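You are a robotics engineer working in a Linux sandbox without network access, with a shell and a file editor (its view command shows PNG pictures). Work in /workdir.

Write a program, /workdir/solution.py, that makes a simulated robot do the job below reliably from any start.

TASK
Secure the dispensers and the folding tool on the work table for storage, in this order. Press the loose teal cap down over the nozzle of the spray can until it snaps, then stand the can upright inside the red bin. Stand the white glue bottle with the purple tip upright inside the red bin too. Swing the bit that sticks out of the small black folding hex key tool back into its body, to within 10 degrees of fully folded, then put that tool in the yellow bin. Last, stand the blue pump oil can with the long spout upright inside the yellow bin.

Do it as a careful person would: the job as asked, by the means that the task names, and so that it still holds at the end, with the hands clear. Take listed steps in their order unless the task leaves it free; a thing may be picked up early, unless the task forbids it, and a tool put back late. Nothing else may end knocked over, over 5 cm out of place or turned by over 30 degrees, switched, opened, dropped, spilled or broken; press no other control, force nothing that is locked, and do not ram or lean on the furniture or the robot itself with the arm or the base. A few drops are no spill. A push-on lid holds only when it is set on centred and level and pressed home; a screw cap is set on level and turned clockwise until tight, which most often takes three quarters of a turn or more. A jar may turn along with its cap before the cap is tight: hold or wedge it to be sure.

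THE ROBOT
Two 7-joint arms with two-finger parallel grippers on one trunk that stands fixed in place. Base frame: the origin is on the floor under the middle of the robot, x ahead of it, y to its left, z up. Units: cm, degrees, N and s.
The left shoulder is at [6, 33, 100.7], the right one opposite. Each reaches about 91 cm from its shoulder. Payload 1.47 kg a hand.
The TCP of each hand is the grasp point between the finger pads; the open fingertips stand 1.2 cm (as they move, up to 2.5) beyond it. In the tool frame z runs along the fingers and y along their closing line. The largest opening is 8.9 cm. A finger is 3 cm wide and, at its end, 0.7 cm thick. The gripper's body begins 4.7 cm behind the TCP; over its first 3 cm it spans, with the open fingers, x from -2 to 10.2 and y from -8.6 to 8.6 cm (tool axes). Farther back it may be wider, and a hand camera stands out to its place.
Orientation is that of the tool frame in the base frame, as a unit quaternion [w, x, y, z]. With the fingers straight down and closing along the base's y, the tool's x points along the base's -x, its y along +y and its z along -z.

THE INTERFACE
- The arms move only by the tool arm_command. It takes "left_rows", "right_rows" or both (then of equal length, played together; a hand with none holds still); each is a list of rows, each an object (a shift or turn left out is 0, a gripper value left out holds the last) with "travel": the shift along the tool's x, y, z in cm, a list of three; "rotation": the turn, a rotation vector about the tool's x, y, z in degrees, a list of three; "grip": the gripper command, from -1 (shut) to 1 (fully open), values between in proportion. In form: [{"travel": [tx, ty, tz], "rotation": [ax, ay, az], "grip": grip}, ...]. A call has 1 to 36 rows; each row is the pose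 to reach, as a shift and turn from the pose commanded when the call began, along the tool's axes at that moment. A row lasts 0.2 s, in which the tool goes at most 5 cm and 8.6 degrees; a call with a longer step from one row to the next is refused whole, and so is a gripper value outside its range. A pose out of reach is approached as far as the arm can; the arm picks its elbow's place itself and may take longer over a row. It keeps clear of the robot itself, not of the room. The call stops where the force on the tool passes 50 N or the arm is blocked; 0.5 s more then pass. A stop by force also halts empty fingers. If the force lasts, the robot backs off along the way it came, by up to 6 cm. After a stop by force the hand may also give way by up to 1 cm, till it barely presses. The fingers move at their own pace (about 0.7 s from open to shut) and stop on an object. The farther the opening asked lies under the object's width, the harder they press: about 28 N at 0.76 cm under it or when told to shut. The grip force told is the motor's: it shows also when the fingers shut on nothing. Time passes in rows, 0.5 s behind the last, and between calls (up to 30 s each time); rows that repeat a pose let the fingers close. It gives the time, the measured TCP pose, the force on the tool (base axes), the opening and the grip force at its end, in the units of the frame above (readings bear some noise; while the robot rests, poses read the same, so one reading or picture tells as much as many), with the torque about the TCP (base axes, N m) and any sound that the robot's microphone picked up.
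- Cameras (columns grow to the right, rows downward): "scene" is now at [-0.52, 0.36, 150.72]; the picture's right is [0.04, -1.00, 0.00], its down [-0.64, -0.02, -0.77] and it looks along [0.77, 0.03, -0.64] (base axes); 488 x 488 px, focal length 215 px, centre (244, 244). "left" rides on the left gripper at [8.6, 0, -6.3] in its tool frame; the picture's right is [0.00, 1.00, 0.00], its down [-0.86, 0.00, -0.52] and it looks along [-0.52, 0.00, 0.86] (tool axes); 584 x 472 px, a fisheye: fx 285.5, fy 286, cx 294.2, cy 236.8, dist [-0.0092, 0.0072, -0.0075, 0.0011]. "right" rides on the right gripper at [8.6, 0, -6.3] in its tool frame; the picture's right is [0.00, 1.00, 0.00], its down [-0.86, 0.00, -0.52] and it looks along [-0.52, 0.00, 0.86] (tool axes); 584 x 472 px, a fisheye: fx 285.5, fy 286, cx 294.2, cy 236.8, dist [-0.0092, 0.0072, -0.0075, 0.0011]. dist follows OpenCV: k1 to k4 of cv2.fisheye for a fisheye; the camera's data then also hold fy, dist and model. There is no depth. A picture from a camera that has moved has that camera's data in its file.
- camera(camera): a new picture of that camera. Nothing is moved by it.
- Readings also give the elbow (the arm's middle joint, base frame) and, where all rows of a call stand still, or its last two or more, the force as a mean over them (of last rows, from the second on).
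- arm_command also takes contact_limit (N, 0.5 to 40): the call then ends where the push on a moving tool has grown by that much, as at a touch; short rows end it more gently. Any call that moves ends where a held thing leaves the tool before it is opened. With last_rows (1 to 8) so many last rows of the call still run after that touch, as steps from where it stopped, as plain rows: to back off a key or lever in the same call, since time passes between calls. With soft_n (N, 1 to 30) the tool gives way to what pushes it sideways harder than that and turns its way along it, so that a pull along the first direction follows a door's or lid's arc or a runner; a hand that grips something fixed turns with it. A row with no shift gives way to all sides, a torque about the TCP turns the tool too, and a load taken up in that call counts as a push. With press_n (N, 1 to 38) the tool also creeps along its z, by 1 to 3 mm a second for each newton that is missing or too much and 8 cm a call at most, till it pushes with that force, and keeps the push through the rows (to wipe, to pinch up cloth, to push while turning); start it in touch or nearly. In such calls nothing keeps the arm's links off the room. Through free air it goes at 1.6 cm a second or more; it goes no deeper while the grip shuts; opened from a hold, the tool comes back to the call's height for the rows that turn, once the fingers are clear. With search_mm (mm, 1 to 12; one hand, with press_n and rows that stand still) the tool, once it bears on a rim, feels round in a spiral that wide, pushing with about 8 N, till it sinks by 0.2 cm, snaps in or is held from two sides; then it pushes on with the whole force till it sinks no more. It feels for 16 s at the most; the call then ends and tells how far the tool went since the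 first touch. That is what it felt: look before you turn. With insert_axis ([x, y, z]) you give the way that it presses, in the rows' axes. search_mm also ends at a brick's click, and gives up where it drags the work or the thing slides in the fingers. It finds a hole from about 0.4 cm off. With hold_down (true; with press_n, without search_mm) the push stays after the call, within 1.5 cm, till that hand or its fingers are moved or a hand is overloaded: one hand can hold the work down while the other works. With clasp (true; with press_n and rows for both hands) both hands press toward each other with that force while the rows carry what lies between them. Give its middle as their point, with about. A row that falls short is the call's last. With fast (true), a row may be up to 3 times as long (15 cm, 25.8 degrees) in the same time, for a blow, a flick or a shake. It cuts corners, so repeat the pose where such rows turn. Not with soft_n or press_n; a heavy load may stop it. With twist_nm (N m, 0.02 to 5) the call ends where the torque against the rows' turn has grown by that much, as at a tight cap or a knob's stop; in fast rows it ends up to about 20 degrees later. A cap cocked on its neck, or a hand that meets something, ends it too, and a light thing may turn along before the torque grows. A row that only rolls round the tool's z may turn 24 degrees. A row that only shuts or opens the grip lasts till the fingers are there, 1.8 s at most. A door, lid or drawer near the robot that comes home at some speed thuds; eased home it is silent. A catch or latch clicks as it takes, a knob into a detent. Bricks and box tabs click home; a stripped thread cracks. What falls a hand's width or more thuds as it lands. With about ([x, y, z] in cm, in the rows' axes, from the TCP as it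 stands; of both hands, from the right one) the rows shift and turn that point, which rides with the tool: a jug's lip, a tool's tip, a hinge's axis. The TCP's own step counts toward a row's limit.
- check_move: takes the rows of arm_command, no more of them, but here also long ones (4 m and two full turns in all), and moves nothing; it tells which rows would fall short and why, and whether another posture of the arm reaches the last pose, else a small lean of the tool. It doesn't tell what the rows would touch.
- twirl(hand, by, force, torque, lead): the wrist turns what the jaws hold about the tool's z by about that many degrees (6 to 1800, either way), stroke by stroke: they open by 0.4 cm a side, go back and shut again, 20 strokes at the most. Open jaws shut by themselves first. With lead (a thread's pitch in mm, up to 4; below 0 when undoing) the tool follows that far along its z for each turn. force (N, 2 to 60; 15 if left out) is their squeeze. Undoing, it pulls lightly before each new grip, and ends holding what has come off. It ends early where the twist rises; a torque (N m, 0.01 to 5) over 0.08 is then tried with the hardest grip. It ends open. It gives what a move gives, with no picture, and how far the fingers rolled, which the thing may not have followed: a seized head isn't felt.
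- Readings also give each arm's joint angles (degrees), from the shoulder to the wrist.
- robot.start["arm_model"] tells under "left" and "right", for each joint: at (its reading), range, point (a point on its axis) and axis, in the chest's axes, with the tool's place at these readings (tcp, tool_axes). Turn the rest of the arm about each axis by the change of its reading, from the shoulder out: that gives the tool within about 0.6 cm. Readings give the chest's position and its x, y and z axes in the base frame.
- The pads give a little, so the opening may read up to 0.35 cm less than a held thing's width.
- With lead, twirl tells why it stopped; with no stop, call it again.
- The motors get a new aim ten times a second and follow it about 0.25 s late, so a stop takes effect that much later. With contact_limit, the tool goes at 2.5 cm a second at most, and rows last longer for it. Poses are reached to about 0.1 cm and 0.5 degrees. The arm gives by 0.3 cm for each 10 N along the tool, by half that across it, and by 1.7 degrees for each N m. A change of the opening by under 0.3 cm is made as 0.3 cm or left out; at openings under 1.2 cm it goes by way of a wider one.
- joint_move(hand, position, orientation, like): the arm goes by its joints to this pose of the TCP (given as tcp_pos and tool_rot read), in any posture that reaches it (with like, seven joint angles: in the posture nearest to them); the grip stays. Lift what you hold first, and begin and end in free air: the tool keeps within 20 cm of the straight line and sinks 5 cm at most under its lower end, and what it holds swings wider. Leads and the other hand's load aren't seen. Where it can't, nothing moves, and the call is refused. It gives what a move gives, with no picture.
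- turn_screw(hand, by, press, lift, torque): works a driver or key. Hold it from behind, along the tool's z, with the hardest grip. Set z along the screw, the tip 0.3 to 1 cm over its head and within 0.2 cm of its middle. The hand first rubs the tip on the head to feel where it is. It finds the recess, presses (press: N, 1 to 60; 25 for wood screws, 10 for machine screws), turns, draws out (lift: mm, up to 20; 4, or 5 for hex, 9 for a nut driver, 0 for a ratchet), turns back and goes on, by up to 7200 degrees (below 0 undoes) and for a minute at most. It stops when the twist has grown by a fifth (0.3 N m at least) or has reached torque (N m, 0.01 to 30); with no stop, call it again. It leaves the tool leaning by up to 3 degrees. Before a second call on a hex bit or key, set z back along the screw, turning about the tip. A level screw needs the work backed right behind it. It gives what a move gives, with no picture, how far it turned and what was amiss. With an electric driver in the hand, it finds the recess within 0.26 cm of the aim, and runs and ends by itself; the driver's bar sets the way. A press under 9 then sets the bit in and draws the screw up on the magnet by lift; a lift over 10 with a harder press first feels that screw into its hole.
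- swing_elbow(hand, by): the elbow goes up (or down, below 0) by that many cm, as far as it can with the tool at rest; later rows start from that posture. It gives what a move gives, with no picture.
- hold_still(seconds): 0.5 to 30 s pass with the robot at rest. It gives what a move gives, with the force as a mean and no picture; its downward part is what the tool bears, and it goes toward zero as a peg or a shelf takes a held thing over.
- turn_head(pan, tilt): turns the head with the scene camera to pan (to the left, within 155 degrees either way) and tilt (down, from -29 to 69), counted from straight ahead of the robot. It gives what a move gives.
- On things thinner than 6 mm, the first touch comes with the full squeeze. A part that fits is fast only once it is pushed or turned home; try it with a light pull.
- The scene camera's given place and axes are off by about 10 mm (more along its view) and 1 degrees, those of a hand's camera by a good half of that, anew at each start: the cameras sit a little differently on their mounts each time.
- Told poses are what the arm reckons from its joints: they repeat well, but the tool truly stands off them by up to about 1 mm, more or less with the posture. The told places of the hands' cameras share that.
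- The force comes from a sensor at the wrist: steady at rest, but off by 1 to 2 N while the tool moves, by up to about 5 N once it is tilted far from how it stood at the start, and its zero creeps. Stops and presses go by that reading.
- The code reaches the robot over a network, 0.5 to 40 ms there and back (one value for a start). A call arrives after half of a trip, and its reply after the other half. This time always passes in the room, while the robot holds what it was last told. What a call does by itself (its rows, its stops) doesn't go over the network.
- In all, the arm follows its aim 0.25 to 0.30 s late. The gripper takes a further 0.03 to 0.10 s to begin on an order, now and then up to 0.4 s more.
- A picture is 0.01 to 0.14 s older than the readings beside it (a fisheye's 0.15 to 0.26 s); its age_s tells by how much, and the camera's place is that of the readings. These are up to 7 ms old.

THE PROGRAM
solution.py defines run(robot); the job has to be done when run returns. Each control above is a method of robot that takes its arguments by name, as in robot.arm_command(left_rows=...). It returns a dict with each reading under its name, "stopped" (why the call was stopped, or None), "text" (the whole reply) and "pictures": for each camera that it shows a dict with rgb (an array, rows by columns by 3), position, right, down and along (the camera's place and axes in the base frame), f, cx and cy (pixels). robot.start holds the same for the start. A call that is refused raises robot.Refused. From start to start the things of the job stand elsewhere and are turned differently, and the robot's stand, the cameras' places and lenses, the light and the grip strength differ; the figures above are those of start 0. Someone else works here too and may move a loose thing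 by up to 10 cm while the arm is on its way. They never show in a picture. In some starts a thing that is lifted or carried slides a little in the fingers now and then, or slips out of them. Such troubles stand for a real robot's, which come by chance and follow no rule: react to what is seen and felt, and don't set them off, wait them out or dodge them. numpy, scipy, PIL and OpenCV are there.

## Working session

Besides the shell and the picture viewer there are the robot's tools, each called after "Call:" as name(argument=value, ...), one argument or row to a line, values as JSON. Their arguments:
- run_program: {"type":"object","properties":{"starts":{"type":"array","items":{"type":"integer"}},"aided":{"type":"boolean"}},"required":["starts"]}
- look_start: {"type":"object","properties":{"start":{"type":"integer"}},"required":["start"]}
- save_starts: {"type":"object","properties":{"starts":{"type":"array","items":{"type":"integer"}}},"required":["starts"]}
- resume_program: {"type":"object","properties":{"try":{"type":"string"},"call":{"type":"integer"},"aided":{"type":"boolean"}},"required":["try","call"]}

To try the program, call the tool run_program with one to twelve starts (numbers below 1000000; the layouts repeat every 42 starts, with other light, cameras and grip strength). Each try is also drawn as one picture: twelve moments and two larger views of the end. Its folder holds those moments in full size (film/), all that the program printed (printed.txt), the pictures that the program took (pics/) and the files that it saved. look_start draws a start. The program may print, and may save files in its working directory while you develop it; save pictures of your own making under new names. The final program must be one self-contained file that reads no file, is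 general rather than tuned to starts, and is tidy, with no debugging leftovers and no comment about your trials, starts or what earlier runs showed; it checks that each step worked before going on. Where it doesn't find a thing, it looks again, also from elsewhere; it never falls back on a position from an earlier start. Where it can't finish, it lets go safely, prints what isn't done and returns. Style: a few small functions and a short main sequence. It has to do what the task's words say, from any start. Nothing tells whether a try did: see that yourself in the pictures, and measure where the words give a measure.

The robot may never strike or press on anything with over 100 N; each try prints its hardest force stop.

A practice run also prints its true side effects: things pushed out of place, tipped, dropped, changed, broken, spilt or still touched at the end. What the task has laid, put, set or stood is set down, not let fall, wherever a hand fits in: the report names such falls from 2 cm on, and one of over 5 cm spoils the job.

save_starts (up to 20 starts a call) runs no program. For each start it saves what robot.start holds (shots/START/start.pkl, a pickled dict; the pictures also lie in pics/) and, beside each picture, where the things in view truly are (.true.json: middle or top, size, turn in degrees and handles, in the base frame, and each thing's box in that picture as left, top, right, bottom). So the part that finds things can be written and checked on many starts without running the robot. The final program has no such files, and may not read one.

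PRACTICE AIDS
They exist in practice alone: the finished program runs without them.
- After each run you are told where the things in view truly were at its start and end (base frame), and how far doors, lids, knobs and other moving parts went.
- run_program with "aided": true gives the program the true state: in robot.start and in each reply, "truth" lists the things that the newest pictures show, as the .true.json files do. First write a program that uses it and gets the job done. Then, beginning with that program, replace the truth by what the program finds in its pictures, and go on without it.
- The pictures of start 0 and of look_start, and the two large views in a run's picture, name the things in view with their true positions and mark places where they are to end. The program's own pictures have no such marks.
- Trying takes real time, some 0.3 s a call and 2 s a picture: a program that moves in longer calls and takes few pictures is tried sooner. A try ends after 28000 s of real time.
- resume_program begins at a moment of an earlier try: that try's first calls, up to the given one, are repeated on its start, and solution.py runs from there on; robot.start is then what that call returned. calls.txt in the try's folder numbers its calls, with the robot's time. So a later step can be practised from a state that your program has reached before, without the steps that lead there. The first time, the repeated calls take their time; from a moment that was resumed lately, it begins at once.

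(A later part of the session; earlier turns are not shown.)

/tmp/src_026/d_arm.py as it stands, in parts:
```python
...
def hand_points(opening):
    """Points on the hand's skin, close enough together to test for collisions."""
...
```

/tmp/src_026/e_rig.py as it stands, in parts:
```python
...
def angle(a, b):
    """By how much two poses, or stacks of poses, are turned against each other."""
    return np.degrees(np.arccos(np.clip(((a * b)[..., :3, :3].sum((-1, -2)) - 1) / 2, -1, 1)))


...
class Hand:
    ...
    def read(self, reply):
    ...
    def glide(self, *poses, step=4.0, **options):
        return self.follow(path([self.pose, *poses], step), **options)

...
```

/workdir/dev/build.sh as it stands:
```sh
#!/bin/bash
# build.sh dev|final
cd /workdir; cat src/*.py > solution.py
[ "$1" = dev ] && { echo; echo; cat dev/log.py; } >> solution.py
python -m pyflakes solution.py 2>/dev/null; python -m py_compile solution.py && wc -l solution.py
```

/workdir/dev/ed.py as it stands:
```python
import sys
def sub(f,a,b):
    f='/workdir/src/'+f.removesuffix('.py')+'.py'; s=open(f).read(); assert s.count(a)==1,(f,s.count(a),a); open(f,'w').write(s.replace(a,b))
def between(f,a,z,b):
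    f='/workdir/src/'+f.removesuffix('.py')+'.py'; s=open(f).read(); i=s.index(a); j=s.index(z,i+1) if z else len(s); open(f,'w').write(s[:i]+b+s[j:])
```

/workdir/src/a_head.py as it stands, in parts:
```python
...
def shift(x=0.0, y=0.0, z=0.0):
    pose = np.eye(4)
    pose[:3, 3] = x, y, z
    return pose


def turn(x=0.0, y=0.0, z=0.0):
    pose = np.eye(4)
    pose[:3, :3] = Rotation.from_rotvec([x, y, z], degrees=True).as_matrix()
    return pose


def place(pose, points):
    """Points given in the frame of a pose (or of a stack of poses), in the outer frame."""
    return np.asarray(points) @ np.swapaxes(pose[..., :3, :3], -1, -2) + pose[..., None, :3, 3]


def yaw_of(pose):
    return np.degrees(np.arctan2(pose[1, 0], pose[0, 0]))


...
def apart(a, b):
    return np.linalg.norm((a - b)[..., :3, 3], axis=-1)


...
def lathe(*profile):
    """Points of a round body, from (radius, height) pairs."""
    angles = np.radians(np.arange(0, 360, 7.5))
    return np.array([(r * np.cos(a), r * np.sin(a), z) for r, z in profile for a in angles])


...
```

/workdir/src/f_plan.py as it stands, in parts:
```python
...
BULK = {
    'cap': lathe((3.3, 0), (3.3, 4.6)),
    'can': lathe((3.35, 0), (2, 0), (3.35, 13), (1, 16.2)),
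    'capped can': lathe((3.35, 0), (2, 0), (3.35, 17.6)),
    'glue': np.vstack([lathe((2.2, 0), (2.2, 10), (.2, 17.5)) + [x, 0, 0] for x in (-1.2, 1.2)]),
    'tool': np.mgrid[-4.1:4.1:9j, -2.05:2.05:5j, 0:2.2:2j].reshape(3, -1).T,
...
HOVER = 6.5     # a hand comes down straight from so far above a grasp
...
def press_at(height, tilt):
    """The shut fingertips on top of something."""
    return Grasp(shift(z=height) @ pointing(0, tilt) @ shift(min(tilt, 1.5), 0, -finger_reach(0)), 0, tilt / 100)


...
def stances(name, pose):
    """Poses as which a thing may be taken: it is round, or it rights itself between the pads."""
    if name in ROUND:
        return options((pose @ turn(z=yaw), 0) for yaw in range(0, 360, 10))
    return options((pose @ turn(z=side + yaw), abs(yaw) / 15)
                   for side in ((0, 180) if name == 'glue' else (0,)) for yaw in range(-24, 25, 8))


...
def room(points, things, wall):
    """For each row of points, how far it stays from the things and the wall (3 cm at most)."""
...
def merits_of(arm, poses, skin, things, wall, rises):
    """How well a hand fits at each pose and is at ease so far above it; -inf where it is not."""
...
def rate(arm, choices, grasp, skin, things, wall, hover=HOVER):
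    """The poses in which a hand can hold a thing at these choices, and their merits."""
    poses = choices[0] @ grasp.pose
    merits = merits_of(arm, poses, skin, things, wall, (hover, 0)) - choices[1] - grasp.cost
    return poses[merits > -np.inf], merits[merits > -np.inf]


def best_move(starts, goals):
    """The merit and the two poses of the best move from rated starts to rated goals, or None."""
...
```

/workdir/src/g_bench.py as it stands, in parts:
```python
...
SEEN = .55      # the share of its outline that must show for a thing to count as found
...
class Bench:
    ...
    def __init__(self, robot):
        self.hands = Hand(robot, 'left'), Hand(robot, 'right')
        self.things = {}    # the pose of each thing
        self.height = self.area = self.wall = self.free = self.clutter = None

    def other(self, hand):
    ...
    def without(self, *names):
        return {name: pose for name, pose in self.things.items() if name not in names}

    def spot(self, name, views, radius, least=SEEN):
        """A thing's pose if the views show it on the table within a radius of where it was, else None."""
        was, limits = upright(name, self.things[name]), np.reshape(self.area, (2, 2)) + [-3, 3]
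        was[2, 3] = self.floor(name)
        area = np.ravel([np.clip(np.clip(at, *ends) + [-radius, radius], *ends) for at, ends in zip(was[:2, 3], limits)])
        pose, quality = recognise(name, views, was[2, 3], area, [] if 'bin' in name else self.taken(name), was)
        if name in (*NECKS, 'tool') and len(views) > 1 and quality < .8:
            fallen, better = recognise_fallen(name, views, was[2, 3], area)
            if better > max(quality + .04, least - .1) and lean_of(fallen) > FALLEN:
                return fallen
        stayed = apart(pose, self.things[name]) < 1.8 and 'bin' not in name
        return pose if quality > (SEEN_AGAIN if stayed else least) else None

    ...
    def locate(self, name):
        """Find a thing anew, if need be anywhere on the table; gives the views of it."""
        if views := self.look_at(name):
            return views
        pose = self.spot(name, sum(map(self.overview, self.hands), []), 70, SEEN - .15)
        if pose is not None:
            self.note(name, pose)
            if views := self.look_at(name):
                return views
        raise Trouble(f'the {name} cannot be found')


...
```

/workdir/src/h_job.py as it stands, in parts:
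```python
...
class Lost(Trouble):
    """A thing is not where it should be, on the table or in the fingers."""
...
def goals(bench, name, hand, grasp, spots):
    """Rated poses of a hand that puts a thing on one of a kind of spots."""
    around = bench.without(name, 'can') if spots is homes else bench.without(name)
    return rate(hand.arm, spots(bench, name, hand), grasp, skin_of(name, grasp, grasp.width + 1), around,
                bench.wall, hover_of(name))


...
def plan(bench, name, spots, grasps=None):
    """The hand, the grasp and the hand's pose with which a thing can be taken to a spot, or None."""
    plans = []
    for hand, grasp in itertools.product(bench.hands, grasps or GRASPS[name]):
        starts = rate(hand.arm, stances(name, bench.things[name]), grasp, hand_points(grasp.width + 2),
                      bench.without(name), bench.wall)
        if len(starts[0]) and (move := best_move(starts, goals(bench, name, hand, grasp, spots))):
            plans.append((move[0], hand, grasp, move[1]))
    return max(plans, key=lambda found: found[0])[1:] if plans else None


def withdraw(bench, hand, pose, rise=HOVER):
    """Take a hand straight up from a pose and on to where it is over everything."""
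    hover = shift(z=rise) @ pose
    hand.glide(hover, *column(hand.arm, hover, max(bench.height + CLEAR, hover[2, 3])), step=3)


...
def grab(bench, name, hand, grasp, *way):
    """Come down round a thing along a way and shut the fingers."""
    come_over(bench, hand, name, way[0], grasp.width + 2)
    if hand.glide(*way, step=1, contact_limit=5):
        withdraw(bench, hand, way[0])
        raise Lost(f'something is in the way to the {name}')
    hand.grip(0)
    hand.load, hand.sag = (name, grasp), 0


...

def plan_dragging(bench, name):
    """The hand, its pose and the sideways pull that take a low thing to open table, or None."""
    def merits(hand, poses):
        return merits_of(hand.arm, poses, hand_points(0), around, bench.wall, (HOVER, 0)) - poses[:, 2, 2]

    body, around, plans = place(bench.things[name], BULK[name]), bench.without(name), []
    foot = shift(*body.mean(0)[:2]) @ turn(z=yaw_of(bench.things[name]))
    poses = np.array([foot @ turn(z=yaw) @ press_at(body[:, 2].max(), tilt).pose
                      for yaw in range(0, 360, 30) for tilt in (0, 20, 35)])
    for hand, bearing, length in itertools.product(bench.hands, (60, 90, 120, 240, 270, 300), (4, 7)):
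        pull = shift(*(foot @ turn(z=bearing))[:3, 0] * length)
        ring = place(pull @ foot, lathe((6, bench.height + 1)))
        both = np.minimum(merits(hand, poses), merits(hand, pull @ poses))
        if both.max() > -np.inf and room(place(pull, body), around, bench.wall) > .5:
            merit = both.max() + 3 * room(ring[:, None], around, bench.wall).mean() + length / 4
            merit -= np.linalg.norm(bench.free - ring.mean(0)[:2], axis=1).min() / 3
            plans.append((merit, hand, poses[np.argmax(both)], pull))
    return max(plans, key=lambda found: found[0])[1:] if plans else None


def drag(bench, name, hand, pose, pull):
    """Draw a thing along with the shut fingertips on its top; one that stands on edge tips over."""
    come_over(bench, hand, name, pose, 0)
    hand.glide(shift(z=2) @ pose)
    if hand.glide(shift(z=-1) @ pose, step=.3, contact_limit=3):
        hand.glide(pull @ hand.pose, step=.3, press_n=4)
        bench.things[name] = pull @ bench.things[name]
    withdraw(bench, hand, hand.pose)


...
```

```bash
cd /workdir; cat > /tmp/e.py <<'EOF'
exec(open('/workdir/dev/ed.py').read())
between('h_job','def plan_dragging(','def drag(','''def plan_dragging(bench, name):
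    """The hand, its pose and the sideways pull that take a low thing to open table, or None."""
    body, around, plans = place(bench.things[name], BULK[name]), bench.without(name), []
    foot = shift(*body.mean(0)[:2]) @ turn(z=yaw_of(bench.things[name]))
    for hand, bearing, length in itertools.product(bench.hands, (60, 90, 120, 240, 270, 300), (4, 7)):
        pull = shift(*(foot @ turn(z=bearing))[:3, 0] * length)
        poses = np.array([foot @ turn(z=bearing) @ shift(.6) @ turn(z=yaw) @ press_at(body[:, 2].max(), tilt).pose
                          for yaw in range(0, 360, 30) for tilt in (15, 30)])
        merits = np.min([merits_of(hand.arm, ends, hand_points(0), around, bench.wall, (HOVER, 0))
                         for ends in (poses, pull @ poses)], 0)
        if merits.max() > -np.inf and room(place(pull, body), around, bench.wall) > .5:
            ring = place(pull @ foot, lathe((6, bench.height + 1)))
            merit = merits.max() + 3 * room(ring[:, None], around, bench.wall).mean() + length / 4
            merit -= np.linalg.norm(bench.free - ring.mean(0)[:2], axis=1).min() / 3
            plans.append((merit, hand, poses[np.argmax(merits)], pull))
    return max(plans, key=lambda found: found[0])[1:] if plans else None


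''')
sub('h_job','''    hand.glide(shift(z=2) @ pose)
    if hand.glide(shift(z=-1) @ pose, step=.3, contact_limit=3):''','''    if hand.glide(shift(z=-1) @ pose, step=.3, contact_limit=3):''')
sub('g_bench','''            if better > max(quality + .04, least - .1) and''','''            if better > max(quality + .04, least + (.1 if name == 'tool' else -.1)) and''')
sub('g_bench','''70, SEEN - .15)''','''70, SEEN / 2)''')
sub('g_bench','''        self.things = {}    # the pose of each thing
''','''        self.things = {}    # the pose of each thing
        self.blocked = []   # the poses that a hand could not get to
''')
sub('h_job','''        starts = rate(hand.arm, stances(name, bench.things[name]), grasp, hand_points(grasp.width + 2),
                      bench.without(name), bench.wall)
        if len(starts[0]) and (move := best_move(starts, goals(bench, name, hand, grasp, spots))):''','''        poses, merits = rate(hand.arm, stances(name, bench.things[name]), grasp, hand_points(grasp.width + 2),
                             bench.without(name), bench.wall)
        merits -= sum(3 * (apart(poses, pose) < 2) * (angle(poses, pose) < 14) for pose in bench.blocked)
        if len(poses) and (move := best_move((poses, merits), goals(bench, name, hand, grasp, spots))):''')
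sub('h_job','''        withdraw(bench, hand, way[0])
        raise Lost(f'something''','''        bench.blocked.append(way[-1])
        withdraw(bench, hand, way[0])
        raise Lost(f'something''')
EOF
python /tmp/e.py; dev/build.sh dev; cp -r src /tmp/src_030
```

```text
1659 solution.py
```

Call:
run_program(
  starts=[1,2,5,6,7,16,21,22,25,26,28,29],
  aided=true,
)

```text
start 1: the program ran to its end; ended at 290 s after 194 calls; force stops 0; side effects: glue tipped; picture: runs/030_start1/film.png
truly, at the start (base frame, cm): contact cleaner can middle [52.3, 4.5, 79.6], turned 19.0 degrees; parts bin top [55.5, -14.3, 71.9], turned 98.0 degrees; glue bottle middle [50.0, -35.5, 80.2], turned -84.0 degrees; folding hex key tool middle [65.1, 10.7, 72.6], turned -23.0 degrees; parts bin middle [55.6, 39.3, 77.7], turned 123.0 degrees; oil can middle [52.4, -55.2, 80.8], turned 89.0 degrees; parts bin top [55.6, 39.3, 71.9], turned 123.0 degrees; lid middle [52.0, 18.0, 73.8], turned 90.0 degrees; parts bin middle [55.5, -14.3, 77.7], turned 98.0 degrees
truly, at the end (base frame, cm): contact cleaner can middle [62.0, -13.6, 80.0], turned 17.0 degrees; parts bin top [55.5, -14.3, 71.9], turned 98.0 degrees; glue bottle middle [68.7, -23.2, 73.6], turned -26.0 degrees; fold-out cross-head bit middle [67.3, 15.5, 72.5], turned to 178.0 degrees (shut 0.0, open 180.0); folding hex key tool middle [65.1, 10.7, 72.6], turned -23.0 degrees; parts bin middle [55.6, 39.3, 77.7], turned 123.0 degrees; oil can middle [52.4, -55.2, 80.8], turned 89.0 degrees; parts bin top [55.6, 39.3, 71.9], turned 123.0 degrees; grey fan plug middle [50.0, -77.5, 93.0], turned -180.0 degrees
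truly, parts that move: fold-out cross-head bit turns from 0 (shut) to 180 (open) degrees: 178 at the start, 178 to 178 on the way, 178 at the end; five millimetre hex key turns from 0 (shut) to 180 (open) degrees: 0 at the start, 0 to 0 on the way, 0 at the end; six millimetre hex key turns from 0 (shut) to 180 (open) degrees: 0 at the start, 0 to 0 on the way, 0 at the end; four millimetre hex key turns from 0 (shut) to 180 (open) degrees: 0 at the start, 0 to 0 on the way, 0 at the end; hand vacuum switch turns from -11 (shut) to 11 (open) degrees: -11 at the start, -11 to -11 on the way, -11 at the end; dust cup release button slides from 0 (shut) to 3 (open) mm: -0 at the start, -0 to -0 on the way, -0 at the end; fan rotor turns from 0 (shut) to 360 (open) degrees: -0 at the start, -0 to -0 on the way, -0 at the end; three millimetre hex key turns from 0 (shut) to 180 (open) degrees: 0 at the start, 0 to 0 on the way, 0 at the end
Stopped: no hand can get at the glue. Not done: standing the glue in the red bin; folding the tool and putting it in the yellow bin; standing the oil can in the yellow bin

start 2: the program ran to its end; ended at 817 s after 476 calls; force stops 0; side effects: none; picture: runs/030_start2/film.png
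truly, at the start (base frame, cm): contact cleaner can middle [56.0, 13.1, 79.6], turned 95.0 degrees; parts bin top [62.8, -2.8, 71.9], turned -89.0 degrees; glue bottle middle [56.1, -26.3, 80.2], turned 2.0 degrees; folding hex key tool middle [67.9, 20.9, 72.6], turned -154.0 degrees; parts bin middle [60.1, 38.6, 77.7], turned -72.0 degrees; oil can middle [53.9, -51.7, 80.8], turned -86.0 degrees; parts bin top [60.1, 38.6, 71.9], turned -72.0 degrees; lid middle [57.0, 23.0, 73.8], turned 90.0 degrees; parts bin middle [62.8, -2.8, 77.7], turned -89.0 degrees
truly, at the end (base frame, cm): contact cleaner can middle [56.4, -3.2, 80.0], turned 89.0 degrees; glue bottle middle [64.4, -4.8, 80.6], turned 1.0 degrees; fold-out cross-head bit middle [56.2, 36.8, 73.1], turned to 1.3 degrees (shut 0.0, open 180.0); folding hex key tool middle [56.4, 35.4, 73.0], turned 19.0 degrees; parts bin middle [60.1, 38.6, 77.7], turned -72.0 degrees; oil can middle [60.8, 41.2, 81.2], turned -30.0 degrees; parts bin top [60.1, 38.6, 71.9], turned -72.0 degrees; grey fan plug middle [55.0, -72.5, 93.0], turned 180.0 degrees; four millimetre hex key middle [56.2, 33.1, 72.9], turned to 5.0 degrees (shut 0.0, open 180.0)
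truly, parts that move: fold-out cross-head bit turns from 0 (shut) to 180 (open) degrees: 178 at the start, -0 to 178 on the way, 1.3 at the end; six millimetre hex key turns from 0 (shut) to 180 (open) degrees: 0 at the start, 0 to 1.8 on the way, 0.1 at the end; five millimetre hex key turns from 0 (shut) to 180 (open) degrees: 0 at the start, 0 to 2.1 on the way, 0.5 at the end; fan rotor turns from 0 (shut) to 360 (open) degrees: -0 at the start, -0 to -0 on the way, -0 at the end; hand vacuum switch turns from -11 (shut) to 11 (open) degrees: -11 at the start, -11 to -11 on the way, -11 at the end; four millimetre hex key turns from 0 (shut) to 180 (open) degrees: 0 at the start, 0 to 5 on the way, 5 at the end; two millimetre hex key turns from 0 (shut) to 180 (open) degrees: 0 at the start, 0 to 4.2 on the way, 4.2 at the end; three millimetre hex key turns from 0 (shut) to 180 (open) degrees: 0 at the start, 0 to 3.7 on the way, 3.7 at the end

start 5: the program did not end by itself; ended at 277 s after 196 calls; force stops 0; side effects: multitool is still touched; picture: runs/030_start5/film.png
truly, at the start (base frame, cm): contact cleaner can middle [71.8, 21.6, 79.6], turned -24.0 degrees; parts bin top [61.9, -3.9, 71.9], turned 71.0 degrees; glue bottle middle [61.4, -29.6, 80.2], turned 142.0 degrees; folding hex key tool middle [57.3, 13.0, 72.6], turned -153.0 degrees; parts bin middle [60.8, 40.1, 77.7], turned -3.0 degrees; oil can middle [66.4, -54.8, 80.8], turned -16.0 degrees; lid middle [57.0, 23.0, 73.8], turned 90.0 degrees; six millimetre hex key middle [55.8, 14.6, 72.7], turned to 0.0 degrees (shut 0.0, open 180.0); parts bin middle [61.9, -3.9, 77.7], turned 71.0 degrees
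truly, at the end (base frame, cm): contact cleaner can middle [68.4, -5.5, 80.0], turned -31.0 degrees; glue bottle middle [59.8, -5.2, 80.6], turned 155.0 degrees; fold-out cross-head bit middle [59.4, 8.1, 75.2], turned to 178.0 degrees (shut 0.0, open 180.0); folding hex key tool middle [57.3, 13.0, 75.3], turned -154.0 degrees; parts bin middle [60.8, 40.1, 77.7], turned -3.0 degrees; oil can middle [66.4, -54.8, 80.8], turned -16.0 degrees; five millimetre hex key middle [56.7, 15.0, 75.4], turned to 0.0 degrees (shut 0.0, open 180.0); six millimetre hex key middle [55.8, 14.6, 75.4], turned to 0.0 degrees (shut 0.0, open 180.0); four millimetre hex key middle [57.2, 15.3, 75.4], turned to 0.0 degrees (shut 0.0, open 180.0); two millimetre hex key middle [59.0, 11.5, 75.3], turned to 0.0 degrees (shut 0.0, open 180.0); three millimetre hex key middle [57.4, 10.6, 75.3], turned to 0.0 degrees (shut 0.0, open 180.0); parts bin middle [61.3, -5.7, 77.7], turned 65.0 degrees; lid middle [68.4, -5.5, 87.2], turned 82.0 degrees; black hand vacuum plug middle [84.5, 15.0, 73.4], turned -25.0 degrees; hand vacuum cord middle [82.6, -12.5, 72.1]; grit crumb middle [92.8, 23.4, 71.8], turned 107.0 degrees
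truly, parts that move: six millimetre hex key turns from 0 (shut) to 180 (open) degrees: 0 at the start, 0 to 0 on the way, 0 at the end; fold-out cross-head bit turns from 0 (shut) to 180 (open) degrees: 178 at the start, 178 to 178 on the way, 178 at the end; five millimetre hex key turns from 0 (shut) to 180 (open) degrees: 0 at the start, 0 to 0 on the way, 0 at the end; fan rotor turns from 0 (shut) to 360 (open) degrees: -0 at the start, -0 to -0 on the way, -0 at the end; hand vacuum switch turns from -11 (shut) to 11 (open) degrees: -11 at the start, -11 to -11 on the way, -11 at the end; four millimetre hex key turns from 0 (shut) to 180 (open) degrees: 0 at the start, 0 to 0 on the way, 0 at the end; two millimetre hex key turns from 0 (shut) to 180 (open) degrees: 0 at the start, 0 to 0 on the way, 0 at the end; three millimetre hex key turns from 0 (shut) to 180 (open) degrees: 0 at the start, 0 to 0 on the way, 0 at the end

start 6: the program ran to its end; ended at 483 s after 299 calls; force stops 0; side effects: none; picture: runs/030_start6/film.png
truly, at the start (base frame, cm): contact cleaner can middle [51.8, 28.3, 79.6], turned -17.0 degrees; parts bin top [43.3, -1.3, 71.9], turned 86.0 degrees; glue bottle middle [40.4, -18.7, 80.2], turned 150.0 degrees; fold-out cross-head bit middle [40.9, 19.3, 72.5], turned to 178.0 degrees (shut 0.0, open 180.0); folding hex key tool middle [46.1, 18.6, 72.6], turned 84.0 degrees; parts bin middle [39.4, 52.5, 77.7], turned 103.0 degrees; oil can middle [60.8, -45.0, 80.8], turned -175.0 degrees; parts bin top [39.4, 52.5, 71.9], turned 103.0 degrees; lid middle [37.0, 33.0, 73.8], turned 90.0 degrees; parts bin middle [43.3, -1.3, 77.7], turned 86.0 degrees; five millimetre hex key middle [48.1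, 18.1, 72.7], turned to 0.0 degrees (shut 0.0, open 180.0); black hand vacuum plug middle [64.5, 25.0, 73.4], turned -25.0 degrees; spare nozzle wheel middle [35.3, 1.2, 72.4], turned 86.0 degrees; spare nozzle wheel middle [35.6, -4.3, 72.4], turned 86.0 degrees
truly, at the end (base frame, cm): contact cleaner can middle [49.5, -1.6, 80.0], turned -19.0 degrees; glue bottle middle [41.6, -3.2, 80.6], turned 147.0 degrees; fold-out cross-head bit middle [44.3, 53.0, 73.1], turned to 0.1 degrees (shut 0.0, open 180.0); folding hex key tool middle [44.4, 51.6, 73.0], turned 13.0 degrees; parts bin middle [39.4, 52.5, 77.7], turned 103.0 degrees; oil can middle [38.9, 50.6, 81.2], turned 157.0 degrees; parts bin top [39.4, 52.5, 71.9], turned 103.0 degrees; grey fan plug middle [35.0, -62.5, 93.0], turned 180.0 degrees; five millimetre hex key middle [44.6, 49.5, 73.0], turned to 2.9 degrees (shut 0.0, open 180.0); six millimetre hex key middle [45.5, 49.7, 73.0], turned to 0.9 degrees (shut 0.0, open 180.0); two millimetre hex key middle [43.1, 53.5, 73.1], turned to 3.4 degrees (shut 0.0, open 180.0); three millimetre hex key middle [44.9, 53.9, 73.1], turned to 0.1 degrees (shut 0.0, open 180.0); fan cord middle [55.8, -49.3, 74.9]
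truly, parts that move: fold-out cross-head bit turns from 0 (shut) to 180 (open) degrees: 178 at the start, -0 to 178 on the way, 0.1 at the end; five millimetre hex key turns from 0 (shut) to 180 (open) degrees: 0 at the start, 0 to 2.9 on the way, 2.9 at the end; six millimetre hex key turns from 0 (shut) to 180 (open) degrees: 0 at the start, 0 to 0.9 on the way, 0.9 at the end; hand vacuum switch turns from -11 (shut) to 11 (open) degrees: -11 at the start, -11 to -11 on the way, -11 at the end; fan rotor turns from 0 (shut) to 360 (open) degrees: -0 at the start, -0 to -0 on the way, -0 at the end; four millimetre hex key turns from 0 (shut) to 180 (open) degrees: 0 at the start, 0 to 4.8 on the way, 4.8 at the end; three millimetre hex key turns from 0 (shut) to 180 (open) degrees: 0 at the start, 0 to 0.1 on the way, 0.1 at the end; two millimetre hex key turns from 0 (shut) to 180 (open) degrees: 0 at the start, 0 to 3.4 on the way, 3.4 at the end

start 7: the program ran to its end; ended at 628 s after 358 calls; force stops 0; side effects: none; picture: runs/030_start7/film.png
truly, at the start (base frame, cm): contact cleaner can middle [59.6, 13.7, 79.6], turned 171.0 degrees; glue bottle middle [60.6, -30.5, 80.2], turned -170.0 degrees; fold-out cross-head bit middle [70.2, 14.4, 72.5], turned to 178.0 degrees (shut 0.0, open 180.0); folding hex key tool middle [71.2, 19.6, 72.6], turned 171.0 degrees; parts bin middle [64.9, 40.4, 77.7], turned 175.0 degrees; oil can middle [84.5, -46.5, 80.8], turned -166.0 degrees; lid middle [62.0, 23.0, 73.8], turned 90.0 degrees
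truly, at the end (base frame, cm): contact cleaner can middle [64.2, -2.9, 80.0], turned 153.0 degrees; parts bin top [64.8, -9.0, 71.9], turned -175.0 degrees; glue bottle middle [64.8, -10.7, 80.6], turned -131.0 degrees; fold-out cross-head bit middle [64.6, 37.6, 72.9], turned to 6.8 degrees (shut 0.0, open 180.0); folding hex key tool middle [65.3, 36.5, 73.0], turned 41.0 degrees; parts bin middle [64.9, 40.4, 77.7], turned 175.0 degrees; oil can middle [67.7, 47.7, 81.2], turned -143.0 degrees; parts bin top [64.9, 40.4, 71.9], turned 175.0 degrees; grey fan plug middle [60.0, -72.5, 93.0], turned -180.0 degrees
truly, parts that move: fold-out cross-head bit turns from 0 (shut) to 180 (open) degrees: 178 at the start, 6.5 to 178 on the way, 6.8 at the end; six millimetre hex key turns from 0 (shut) to 180 (open) degrees: 0 at the start, 0 to 8.1 on the way, 0.1 at the end; five millimetre hex key turns from 0 (shut) to 180 (open) degrees: 0 at the start, 0 to 7.7 on the way, 1.5 at the end; three millimetre hex key turns from 0 (shut) to 180 (open) degrees: 0 at the start, 0 to 7.9 on the way, 7.9 at the end; four millimetre hex key turns from 0 (shut) to 180 (open) degrees: 0 at the start, 0 to 7.6 on the way, 7.6 at the end; two millimetre hex key turns from 0 (shut) to 180 (open) degrees: 0 at the start, 0 to 7.2 on the way, 7.2 at the end; hand vacuum switch turns from -11 (shut) to 11 (open) degrees: -11 at the start, -11 to -11 on the way, -11 at the end; dust cup release button slides from 0 (shut) to 3 (open) mm: -0 at the start, -0 to -0 on the way, -0 at the end

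start 16: the program ran to its end; ended at 287 s after 191 calls; force stops 0; side effects: none; picture: runs/030_start16/film.png
truly, at the start (base frame, cm): contact cleaner can middle [59.1, 4.4, 79.6], turned 139.0 degrees; glue bottle middle [53.6, -31.6, 80.2], turned 175.0 degrees; folding hex key tool middle [68.4, 12.7, 72.6], turned 2.0 degrees; parts bin middle [60.3, 42.3, 77.7], turned 76.0 degrees; oil can middle [53.0, -56.0, 80.8], turned -167.0 degrees; parts bin middle [58.0, -15.0, 77.7], turned 180.0 degrees
truly, at the end (base frame, cm): contact cleaner can middle [57.8, -8.5, 80.0], turned 138.0 degrees; glue bottle middle [57.8, -17.3, 80.6], turned 179.0 degrees; fold-out cross-head bit middle [56.5, 6.6, 72.5], turned to 177.9 degrees (shut 0.0, open 180.0); folding hex key tool middle [61.2, 9.1, 72.6], turned 120.0 degrees; parts bin middle [60.3, 42.3, 77.7], turned 76.0 degrees; oil can middle [53.0, -56.0, 80.8], turned -167.0 degrees; parts bin top [60.3, 42.3, 71.9], turned 76.0 degrees; grey fan plug middle [50.0, -77.5, 93.0], turned 180.0 degrees
truly, parts that move: fold-out cross-head bit turns from 0 (shut) to 180 (open) degrees: 178 at the start, 177.9 to 178 on the way, 177.9 at the end; five millimetre hex key turns from 0 (shut) to 180 (open) degrees: 0 at the start, 0 to 0.1 on the way, 0.1 at the end; six millimetre hex key turns from 0 (shut) to 180 (open) degrees: 0 at the start, 0 to 0.1 on the way, 0.1 at the end; four millimetre hex key turns from 0 (shut) to 180 (open) degrees: 0 at the start, 0 to 0.1 on the way, 0.1 at the end; hand vacuum switch turns from -11 (shut) to 11 (open) degrees: -11 at the start, -11 to -11 on the way, -11 at the end; fan rotor turns from 0 (shut) to 360 (open) degrees: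 -0 at the start, -0 to -0 on the way, -0 at the end; two millimetre hex key turns from 0 (shut) to 180 (open) degrees: 0 at the start, 0 to 0.1 on the way, 0.1 at the end; three millimetre hex key turns from 0 (shut) to 180 (open) degrees: 0 at the start, 0 to 0.1 on the way, 0.1 at the end
Stopped: the rows must be a list of 1 to 36 entries. Not done: folding the tool and putting it in the yellow bin; standing the oil can in the yellow bin

start 21: the program ran to its end; ended at 381 s after 247 calls; force stops 0; side effects: multitool on the floor; picture: runs/030_start21/film.png
truly, at the start (base frame, cm): contact cleaner can middle [73.2, 19.0, 79.6], turned -3.0 degrees; glue bottle middle [72.4, -32.3, 80.2], turned 163.0 degrees; folding hex key tool middle [69.2, 9.3, 72.6], turned 19.0 degrees; parts bin middle [67.7, 46.4, 77.7], turned -178.0 degrees; oil can middle [75.3, -51.0, 80.8], turned 74.0 degrees
truly, at the end (base frame, cm): contact cleaner can middle [66.4, -20.8, 80.0], turned 7.0 degrees; glue bottle middle [68.6, -13.1, 80.6], turned 147.0 degrees; folding hex key tool middle [56.2, 25.9, 1.1], turned 86.0 degrees; parts bin middle [67.7, 46.4, 77.7], turned -178.0 degrees; oil can middle [75.3, -51.0, 80.8], turned 74.0 degrees; grey fan plug middle [60.0, -72.5, 93.0], turned -180.0 degrees; lid middle [66.4, -20.8, 87.2], turned 100.0 degrees
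truly, parts that move: fold-out cross-head bit turns from 0 (shut) to 180 (open) degrees: 178 at the start, -0 to 178 on the way, 7.7 at the end; four millimetre hex key turns from 0 (shut) to 180 (open) degrees: 0 at the start, 0 to 0.1 on the way, 0.1 at the end; five millimetre hex key turns from 0 (shut) to 180 (open) degrees: 0 at the start, 0 to 0.1 on the way, 0.1 at the end; six millimetre hex key turns from 0 (shut) to 180 (open) degrees: 0 at the start, 0 to 0.1 on the way, 0.1 at the end; two millimetre hex key turns from 0 (shut) to 180 (open) degrees: 0 at the start, 0 to 0.1 on the way, 0.1 at the end; three millimetre hex key turns from 0 (shut) to 180 (open) degrees: 0 at the start, 0 to 0.1 on the way, 0.1 at the end; hand vacuum switch turns from -11 (shut) to 11 (open) degrees: -11 at the start, -11 to -11 on the way, -11 at the end; fan rotor turns from 0 (shut) to 360 (open) degrees: -0 at the start, -0 to -0 on the way, -0 at the end
Stopped: the tool cannot be found. Not done: folding the tool and putting it in the yellow bin; standing the oil can in the yellow bin

start 22: the program did not end by itself; ended at 255 s after 182 calls; force stops 0; side effects: multitool is still touched; picture: runs/030_start22/film.png
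truly, at the start (base frame, cm): contact cleaner can middle [60.3, 5.7, 79.6], turned -74.0 degrees; parts bin top [61.9, -9.4, 71.9], turned -90.0 degrees; glue bottle middle [72.3, -32.3, 80.2], turned 11.0 degrees; folding hex key tool middle [70.2, 28.1, 72.6], turned -83.0 degrees; parts bin middle [62.5, 46.5, 77.7], turned 68.0 degrees; oil can middle [61.6, -48.0, 80.8], turned 8.0 degrees; lid middle [57.0, 23.0, 73.8], turned 90.0 degrees
truly, at the end (base frame, cm): contact cleaner can middle [55.5, -9.4, 80.0], turned -74.0 degrees; glue bottle middle [63.6, -9.6, 80.6], turned 15.0 degrees; fold-out cross-head bit middle [74.8, 31.2, 75.2], turned to 180.0 degrees (shut 0.0, open 180.0); folding hex key tool middle [70.2, 28.5, 75.2], turned -58.0 degrees; parts bin middle [62.5, 46.5, 77.7], turned 68.0 degrees; oil can middle [61.6, -48.0, 80.8], turned 8.0 degrees; parts bin top [62.5, 46.5, 71.9], turned 68.0 degrees; five millimetre hex key middle [68.3, 27.7, 75.3], turned to 0.0 degrees (shut 0.0, open 180.0); six millimetre hex key middle [68.7, 26.9, 75.3], turned to 0.0 degrees (shut 0.0, open 180.0); four millimetre hex key middle [67.9, 28.2, 75.3], turned to 0.0 degrees (shut 0.0, open 180.0); two millimetre hex key middle [71.5, 30.4, 75.2], turned to 0.0 degrees (shut 0.0, open 180.0); three millimetre hex key middle [72.5, 28.8, 75.2], turned to 0.0 degrees (shut 0.0, open 180.0); black hand vacuum plug middle [84.5, 15.0, 73.4], turned -25.0 degrees; grit crumb by the sockets middle [88.9, 37.3, 71.8], turned 22.0 degrees; grit crumb middle [92.7, 27.5, 71.8], turned 71.0 degrees; grit crumb middle [92.6, 26.1, 71.8], turned -130.0 degrees
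truly, parts that move: fold-out cross-head bit turns from 0 (shut) to 180 (open) degrees: 180 at the start, 180 to 180 on the way, 180 at the end; six millimetre hex key turns from 0 (shut) to 180 (open) degrees: 0 at the start, 0 to 0 on the way, 0 at the end; five millimetre hex key turns from 0 (shut) to 180 (open) degrees: 0 at the start, 0 to 0 on the way, 0 at the end; four millimetre hex key turns from 0 (shut) to 180 (open) degrees: 0 at the start, 0 to 0 on the way, 0 at the end; three millimetre hex key turns from 0 (shut) to 180 (open) degrees: 0 at the start, 0 to 0 on the way, 0 at the end; two millimetre hex key turns from 0 (shut) to 180 (open) degrees: 0 at the start, 0 to 0 on the way, 0 at the end; hand vacuum switch turns from -11 (shut) to 11 (open) degrees: -11 at the start, -11 to -11 on the way, -11 at the end; dust cup release button slides from 0 (shut) to 3 (open) mm: -0 at the start, -0 to -0 on the way, -0 at the end

start 25: the program ran to its end; ended at 649 s after 369 calls; force stops 0; side effects: none; picture: runs/030_start25/film.png
truly, at the start (base frame, cm): contact cleaner can middle [55.4, 3.1, 79.6], turned -104.0 degrees; glue bottle middle [67.7, -33.5, 80.2], turned 131.0 degrees; folding hex key tool middle [68.1, 7.4, 72.6], turned -107.0 degrees; parts bin middle [59.6, 36.5, 77.7], turned -15.0 degrees; oil can middle [72.3, -52.1, 80.8], turned -34.0 degrees; parts bin top [59.6, 36.5, 71.9], turned -15.0 degrees; lid middle [57.0, 18.0, 73.8], turned 90.0 degrees
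truly, at the end (base frame, cm): contact cleaner can middle [65.6, -8.6, 80.0], turned -112.0 degrees; parts bin top [67.9, -14.7, 71.9], turned -178.0 degrees; glue bottle middle [68.2, -16.4, 80.6], turned 123.0 degrees; fold-out cross-head bit middle [59.6, 29.4, 73.1], turned to 0.1 degrees (shut 0.0, open 180.0); folding hex key tool middle [59.1, 30.7, 73.0], turned -150.0 degrees; parts bin middle [59.6, 36.5, 77.7], turned -15.0 degrees; oil can middle [59.8, 37.7, 81.2], turned 39.0 degrees; parts bin top [59.6, 36.5, 71.9], turned -15.0 degrees; grey fan plug middle [55.0, -77.5, 93.0], turned -180.0 degrees
truly, parts that move: fold-out cross-head bit turns from 0 (shut) to 180 (open) degrees: 178 at the start, -0 to 178 on the way, 0.1 at the end; five millimetre hex key turns from 0 (shut) to 180 (open) degrees: 0 at the start, 0 to 9.4 on the way, 9.4 at the end; six millimetre hex key turns from 0 (shut) to 180 (open) degrees: 0 at the start, 0 to 9.3 on the way, 9.3 at the end; four millimetre hex key turns from 0 (shut) to 180 (open) degrees: 0 at the start, 0 to 11.2 on the way, 11.2 at the end; hand vacuum switch turns from -11 (shut) to 11 (open) degrees: -11 at the start, -11 to -11 on the way, -11 at the end; fan rotor turns from 0 (shut) to 360 (open) degrees: -0 at the start, -0 to -0 on the way, -0 at the end; three millimetre hex key turns from 0 (shut) to 180 (open) degrees: 0 at the start, 0 to 14.3 on the way, 14.3 at the end; two millimetre hex key turns from 0 (shut) to 180 (open) degrees: 0 at the start, 0 to 9.8 on the way, 9.8 at the end

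start 26: the program ran to its end; ended at 802 s after 447 calls; force stops 0; side effects: none; picture: runs/030_start26/film.png
truly, at the start (base frame, cm): contact cleaner can middle [58.1, 6.9, 79.6], turned -97.0 degrees; glue bottle middle [57.9, -21.0, 80.2], turned 86.0 degrees; folding hex key tool middle [77.2, 19.0, 72.6], turned -3.0 degrees; parts bin middle [67.6, 45.0, 77.7], turned 96.0 degrees; oil can middle [85.7, -44.3, 80.8], turned 142.0 degrees; parts bin top [67.6, 45.0, 71.9], turned 96.0 degrees; lid middle [62.0, 28.0, 73.8], turned 90.0 degrees
truly, at the end (base frame, cm): contact cleaner can middle [72.3, -10.4, 80.0], turned -99.0 degrees; parts bin top [72.9, -4.4, 71.9], turned -8.0 degrees; glue bottle middle [71.2, -1.8, 80.6], turned -7.0 degrees; fold-out cross-head bit middle [70.3, 13.5, 72.5], turned to -0.0 degrees (shut 0.0, open 180.0); folding hex key tool middle [70.1, 14.8, 72.6], turned 0.0 degrees; parts bin middle [67.2, 47.1, 77.7], turned 99.0 degrees; oil can middle [85.7, -44.3, 80.8], turned 142.0 degrees; parts bin top [67.2, 47.1, 71.9], turned 99.0 degrees; grey fan plug middle [60.0, -67.5, 93.0], turned 180.0 degrees
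truly, parts that move: fold-out cross-head bit turns from 0 (shut) to 180 (open) degrees: 178 at the start, -0 to 178.1 on the way, -0 at the end; six millimetre hex key turns from 0 (shut) to 180 (open) degrees: 0 at the start, 0 to 11.3 on the way, 10.3 at the end; five millimetre hex key turns from 0 (shut) to 180 (open) degrees: 0 at the start, 0 to 10.8 on the way, 10.6 at the end; three millimetre hex key turns from 0 (shut) to 180 (open) degrees: 0 at the start, 0 to 10.9 on the way, 7 at the end; four millimetre hex key turns from 0 (shut) to 180 (open) degrees: 0 at the start, 0 to 12.3 on the way, 12.1 at the end; two millimetre hex key turns from 0 (shut) to 180 (open) degrees: 0 at the start, 0 to 10.6 on the way, 10.5 at the end; hand vacuum switch turns from -11 (shut) to 11 (open) degrees: -11 at the start, -11 to -11 on the way, -11 at the end; dust cup release button slides from 0 (shut) to 3 (open) mm: -0 at the start, -0 to -0 on the way, -0 at the end
Stopped: the bit could not be folded in. Not done: folding the tool and putting it in the yellow bin; standing the oil can in the yellow bin

start 28: the program ran to its end; ended at 475 s after 314 calls; force stops 0; side effects: none; picture: runs/030_start28/film.png
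truly, at the start (base frame, cm): contact cleaner can middle [50.3, 19.5, 79.6], turned -10.0 degrees; parts bin top [55.8, 0.3, 71.9], turned 124.0 degrees; glue bottle middle [63.3, -23.6, 80.2], turned -89.0 degrees; folding hex key tool middle [61.9, 22.3, 72.6], turned 13.0 degrees; parts bin middle [54.1, 49.1, 77.7], turned 3.0 degrees; oil can middle [56.0, -35.8, 80.8], turned -13.0 degrees; parts bin top [54.1, 49.1, 71.9], turned 3.0 degrees; parts bin middle [55.8, 0.3, 77.7], turned 124.0 degrees; lid middle [52.0, 28.0, 73.8], turned 90.0 degrees
truly, at the end (base frame, cm): contact cleaner can middle [61.0, 3.8, 80.0], turned -16.0 degrees; glue bottle middle [52.6, 0.9, 80.6], turned -58.0 degrees; fold-out cross-head bit middle [52.4, 42.6, 73.1], turned to 0.1 degrees (shut 0.0, open 180.0); folding hex key tool middle [53.4, 43.4, 73.0], turned 138.0 degrees; parts bin middle [54.1, 49.1, 77.7], turned 3.0 degrees; oil can middle [50.9, 50.0, 81.2], turned 57.0 degrees; parts bin top [54.1, 49.1, 71.9], turned 3.0 degrees; grey fan plug middle [50.0, -67.5, 93.0], turned 180.0 degrees; six millimetre hex key middle [54.4, 45.4, 73.0], turned to 0.2 degrees (shut 0.0, open 180.0); five millimetre hex key middle [55.1, 44.8, 73.0], turned to 0.2 degrees (shut 0.0, open 180.0); four millimetre hex key middle [55.6, 44.3, 73.0], turned to 0.2 degrees (shut 0.0, open 180.0)
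truly, parts that move: fold-out cross-head bit turns from 0 (shut) to 180 (open) degrees: 178 at the start, -0 to 178 on the way, 0.1 at the end; six millimetre hex key turns from 0 (shut) to 180 (open) degrees: 0 at the start, 0 to 0.2 on the way, 0.2 at the end; five millimetre hex key turns from 0 (shut) to 180 (open) degrees: 0 at the start, 0 to 0.2 on the way, 0.2 at the end; hand vacuum switch turns from -11 (shut) to 11 (open) degrees: -11 at the start, -11 to -11 on the way, -11 at the end; fan rotor turns from 0 (shut) to 360 (open) degrees: -0 at the start, -0 to -0 on the way, -0 at the end; three millimetre hex key turns from 0 (shut) to 180 (open) degrees: 0 at the start, 0 to 0.2 on the way, 0.2 at the end; four millimetre hex key turns from 0 (shut) to 180 (open) degrees: 0 at the start, 0 to 0.2 on the way, 0.2 at the end; two millimetre hex key turns from 0 (shut) to 180 (open) degrees: 0 at the start, 0 to 0.2 on the way, 0.2 at the end

start 29: the program did not end by itself; ended at 244 s after 175 calls; force stops 0; side effects: multitool is still touched; picture: runs/030_start29/film.png
truly, at the start (base frame, cm): contact cleaner can middle [51.4, 6.9, 79.6], turned 174.0 degrees; parts bin top [55.9, -11.3, 71.9], turned -108.0 degrees; glue bottle middle [68.0, -29.3, 80.2], turned -89.0 degrees; folding hex key tool middle [65.6, 19.3, 72.6], turned 146.0 degrees; parts bin middle [52.3, 45.6, 77.7], turned -12.0 degrees; oil can middle [53.3, -37.6, 80.8], turned 114.0 degrees; parts bin top [52.3, 45.6, 71.9], turned -12.0 degrees; lid middle [52.0, 23.0, 73.8], turned 90.0 degrees; parts bin middle [55.9, -11.3, 77.7], turned -108.0 degrees
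truly, at the end (base frame, cm): contact cleaner can middle [49.8, -9.4, 80.0], turned 179.0 degrees; glue bottle middle [58.1, -12.1, 80.6], turned -93.0 degrees; fold-out cross-head bit middle [62.3, 15.1, 75.3], turned to 178.0 degrees (shut 0.0, open 180.0); folding hex key tool middle [65.4, 19.4, 75.3], turned 146.0 degrees; parts bin middle [52.3, 45.6, 77.7], turned -12.0 degrees; oil can middle [53.3, -37.6, 80.8], turned 114.0 degrees; parts bin top [52.3, 45.6, 71.9], turned -12.0 degrees; five millimetre hex key middle [66.8, 20.9, 75.4], turned to 0.0 degrees (shut 0.0, open 180.0); six millimetre hex key middle [66.1, 21.4, 75.4], turned to 0.0 degrees (shut 0.0, open 180.0); four millimetre hex key middle [67.3, 20.6, 75.4], turned to 0.0 degrees (shut 0.0, open 180.0); two millimetre hex key middle [65.0, 17.1, 75.4], turned to 0.0 degrees (shut 0.0, open 180.0); three millimetre hex key middle [63.4, 18.1, 75.4], turned to 0.0 degrees (shut 0.0, open 180.0); black hand vacuum plug middle [79.5, 15.0, 73.4], turned -25.0 degrees; grit crumb middle [87.8, 23.5, 71.8], turned 107.0 degrees; grit crumb middle [87.6, 26.1, 71.8], turned -130.0 degrees; grit crumb middle [87.7, 27.5, 71.8], turned 71.0 degrees
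truly, parts that move: fold-out cross-head bit turns from 0 (shut) to 180 (open) degrees: 178 at the start, 178 to 178 on the way, 178 at the end; six millimetre hex key turns from 0 (shut) to 180 (open) degrees: 0 at the start, 0 to 0 on the way, 0 at the end; five millimetre hex key turns from 0 (shut) to 180 (open) degrees: 0 at the start, 0 to 0 on the way, 0 at the end; four millimetre hex key turns from 0 (shut) to 180 (open) degrees: 0 at the start, 0 to 0 on the way, 0 at the end; fan rotor turns from 0 (shut) to 360 (open) degrees: -0 at the start, -0 to -0 on the way, -0 at the end; hand vacuum switch turns from -11 (shut) to 11 (open) degrees: -11 at the start, -11 to -11 on the way, -11 at the end; three millimetre hex key turns from 0 (shut) to 180 (open) degrees: 0 at the start, 0 to 0 on the way, 0 at the end; two millimetre hex key turns from 0 (shut) to 180 (open) degrees: 0 at the start, 0 to 0 on the way, 0 at the end
```

```bash
cd /workdir; for s in 5 22 29; do tail -n 8 runs/030_start$s/log.txt | cut -c1-200 | tail -n 5; done; F='hold |carry |set_down|see fallen|grab|on edge'; for s in 16 21; do echo == $s;  grep -v -E "$F" runs/030_start$s/log.txt | tail -n 18 | cut -c1-170; done
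```

```text
[193 269s]   see tool n1 q 0.60 [57.21 12.96 71.44] face 1.25/0.38 yaw -63 tilt 0 bit 0.48 keys 0.11 moved 0.2 err [-0.09 -0.04] 0.5 ttilt 1
[195 275s] grab l [56.96 13.81 74.29] w 4.08 F [ 0.1 -0.3  0. ] q [ 21  34   0 111   0  36 136] (0s)
[195 275s]   hold tool l w 4.08 F [ 0.1 -0.3  0. ] z 0.07
[196 276s]   hold tool l w 4.08 F [ 0.1  0.  -1.9] z 2.75
[196 276s] pick l [56.9  13.8  76.97] w 4.08 F [ 0.1  0.  -1.9] q [ 21  30  -1 111   1  39 136] (0s)
[179 248s]   see tool n1 q 0.65 [70.12 28.14 71.67] face 1.79/0.40 yaw 8 tilt 0 bit 1.38 keys 0.07 moved 0.3 err [-0.08  0.04] 1.3 ttilt 0
[181 253s] grab l [69.54 28.02 74.77] w 4.11 F [-0.6 -1.3  3.1] q [ 8 44 -2 94 -8 35 45] (0s)
[181 253s]   hold tool l w 4.11 F [-0.6 -1.3  3.1] z 0.09
[182 255s]   hold tool l w 4.11 F [-0.4  0.  -1.2] z 2.66
[182 255s] pick l [69.47 28.11 77.34] w 4.11 F [-0.4  0.  -1.2] q [ 7 41 -2 94 -8 37 44] (0s)
[172 238s]   see tool n1 q 0.68 [65.89 19.7  71.58] face 1.53/0.39 yaw -124 tilt 0 bit 1.13 keys 0.09 moved 0.4 err [0.29 0.4 ] 0.3 ttilt 1
[174 243s] grab l [65.9  20.26 74.78] w 4.12 F [ 0.3 -0.1  0.7] q [ 25  42  -6  99 -42  39 109] (0s)
[174 243s]   hold tool l w 4.12 F [ 0.3 -0.1  0.7] z -0.01
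[175 244s]   hold tool l w 4.12 F [ 0.2  0.2 -1.1] z 2.68
[175 244s] pick l [65.92 20.23 77.47] w 4.12 F [ 0.2  0.2 -1.1] q [ 24  39  -6  99 -40  42 107] (0s)
== 16
[172 248s]   way tool rows 25 high 19 top 15 x 24/36/9 m 1
[173 256s]   way tool rows 12 high 5 top 7 x 11/13/9 m 7
[176 260s]   !! refused joint_move it found no way there; nothing moved
[177 264s]   !! text right hand out of reach, approached as far as the arm can: row 14 (row 14: the arm would meet the other arm; short by 3.8 cm and 4.0 degrees)
[178 265s]   !! text right hand out of reach, approached as far as the arm can: row 1 (row 1: the arm would meet the other arm; short by 1.8 cm and 1.0 degrees)
[179 266s]   !! text right hand out of reach, approached as far as the arm can: row 1 (row 1: the arm would meet the other arm; short by 0.7 cm and 1.0 degrees)
[180 267s]   !! text right hand out of reach, approached as far as the arm can: row 1 (row 1: the arm would meet the other arm; short by 3.8 cm and 3.0 degrees)
[181 268s]   !! text right hand out of reach, approached as far as the arm can: row 2 (row 2: the arm would meet the other arm; short by 0.4 cm and 0.0 degrees)
[182 269s]   !! text right hand out of reach, approached as far as the arm can: row 1 (row 1: the arm would meet the other arm; short by 3.3 cm and 2.0 degrees)
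[183 270s]   !! text right hand out of reach, approached as far as the arm can: row 1 (row 1: the arm would meet the other arm; short by 4.3 cm and 2.0 degrees)
[184 271s]   !! text right hand out of reach, approached as far as the arm can: row 1 (row 1: the arm would meet the other arm; short by 3.9 cm and 2.0 degrees)
[185 271s]   !! refused arm_command the rows must be a list of 1 to 36 entries
[185 271s] fold raised Refused('the rows must be a list of 1 to 36 entries')
[185 271s]   way tool rows 13 high 3 top 7 x 12/19/16 m 22
[187 279s]   let_go tool w 4.06 z 0.31 at [61.65  9.34]
[189 282s]   !! text left hand out of reach, approached as far as the arm can: row 4 (row 4: the arm would meet the other arm; short by 2.8 cm and 0.0 degrees)
[189 282s] put_aside  (0s)
[191 287s] real 702
== 21
[167 240s] plan tool folding_spots left grasp [7] gap 3.0 (1s)
[172 249s]   see tool n1 q 0.64 [69.37  8.97 71.61] face 1.95/0.26 yaw 109 tilt 0 bit 1.48 keys 0.14 moved 0.4 err [ 0.17 -0.33] 0.2 ttilt 1
[175 256s] pick l [69.58  8.74 77.57] w 4.07 F [-0.1 -0.6 -1.8] q [ 12  46   4  89  40  35 -89] (0s)
[175 256s] plan_folding up False frame [64.   16.   80.67] x [-0.   -0.26  0.97] (2s)
[175 256s]   way tool rows 26 high 0 top 4 x 17/25/9 m 8
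[176 264s]   way tool rows 17 high 10 top 17 x 11/13/9 m 9
[186 298s] fold True bit 0.0 keys [0.1, 0.1, 0.1, 0.1, 0.1] depth [1.48] (2s)
[186 298s]   way tool rows 17 high 7 top 17 x 9/15/15 m 10
[187 301s]   !! arm_command stopped in row 6 (left hand): the held thing left the tool;  thud, thud
[188 302s]   !! hold_still None thud
[188 302s]   let_go tool w 0.0 z 4.02 at [66.73 17.81]
[190 306s] put_aside raised Lost('the tool is not in the fingers')
[196 313s]   see tool n2 q 0.41 [52.17  2.93 71.61] face 0.04/0.07 yaw -112 tilt 0 bit 0.01 keys 0.01 moved 17.8 err [ -4.03 -22.97] 72.3 ttilt 179
[202 320s]   see tool n4 q 0.48 [91.01 16.62 71.61] face 0.06/0.08 yaw -137 tilt 0 bit 0.01 keys 0.03 moved 25.9 err [34.81 -9.28] 47.0 ttilt 179
[233 360s]   see tool n10 q 0.60 [84.09 55.33 71.61] face 0.07/0.06 yaw -13 tilt 0 bit 0.00 keys 0.03 moved 44.5 err [27.89 29.43] 170.9 ttilt 179
[240 371s]   see tool n2 q 0.47 [98.64 43.1  71.61] face 0.04/0.06 yaw -87 tilt 0 bit 0.02 keys 0.01 moved 1.0 err [42.44 17.2 ] 97.1 ttilt 179
[246 377s]   see tool n4 q 0.48 [98.68 43.07 71.61] face 0.03/0.05 yaw -87 tilt 0 bit 0.01 keys 0.01 moved 1.0 err [42.48 17.17] 97.4 ttilt 179
[247 381s] real 907
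```

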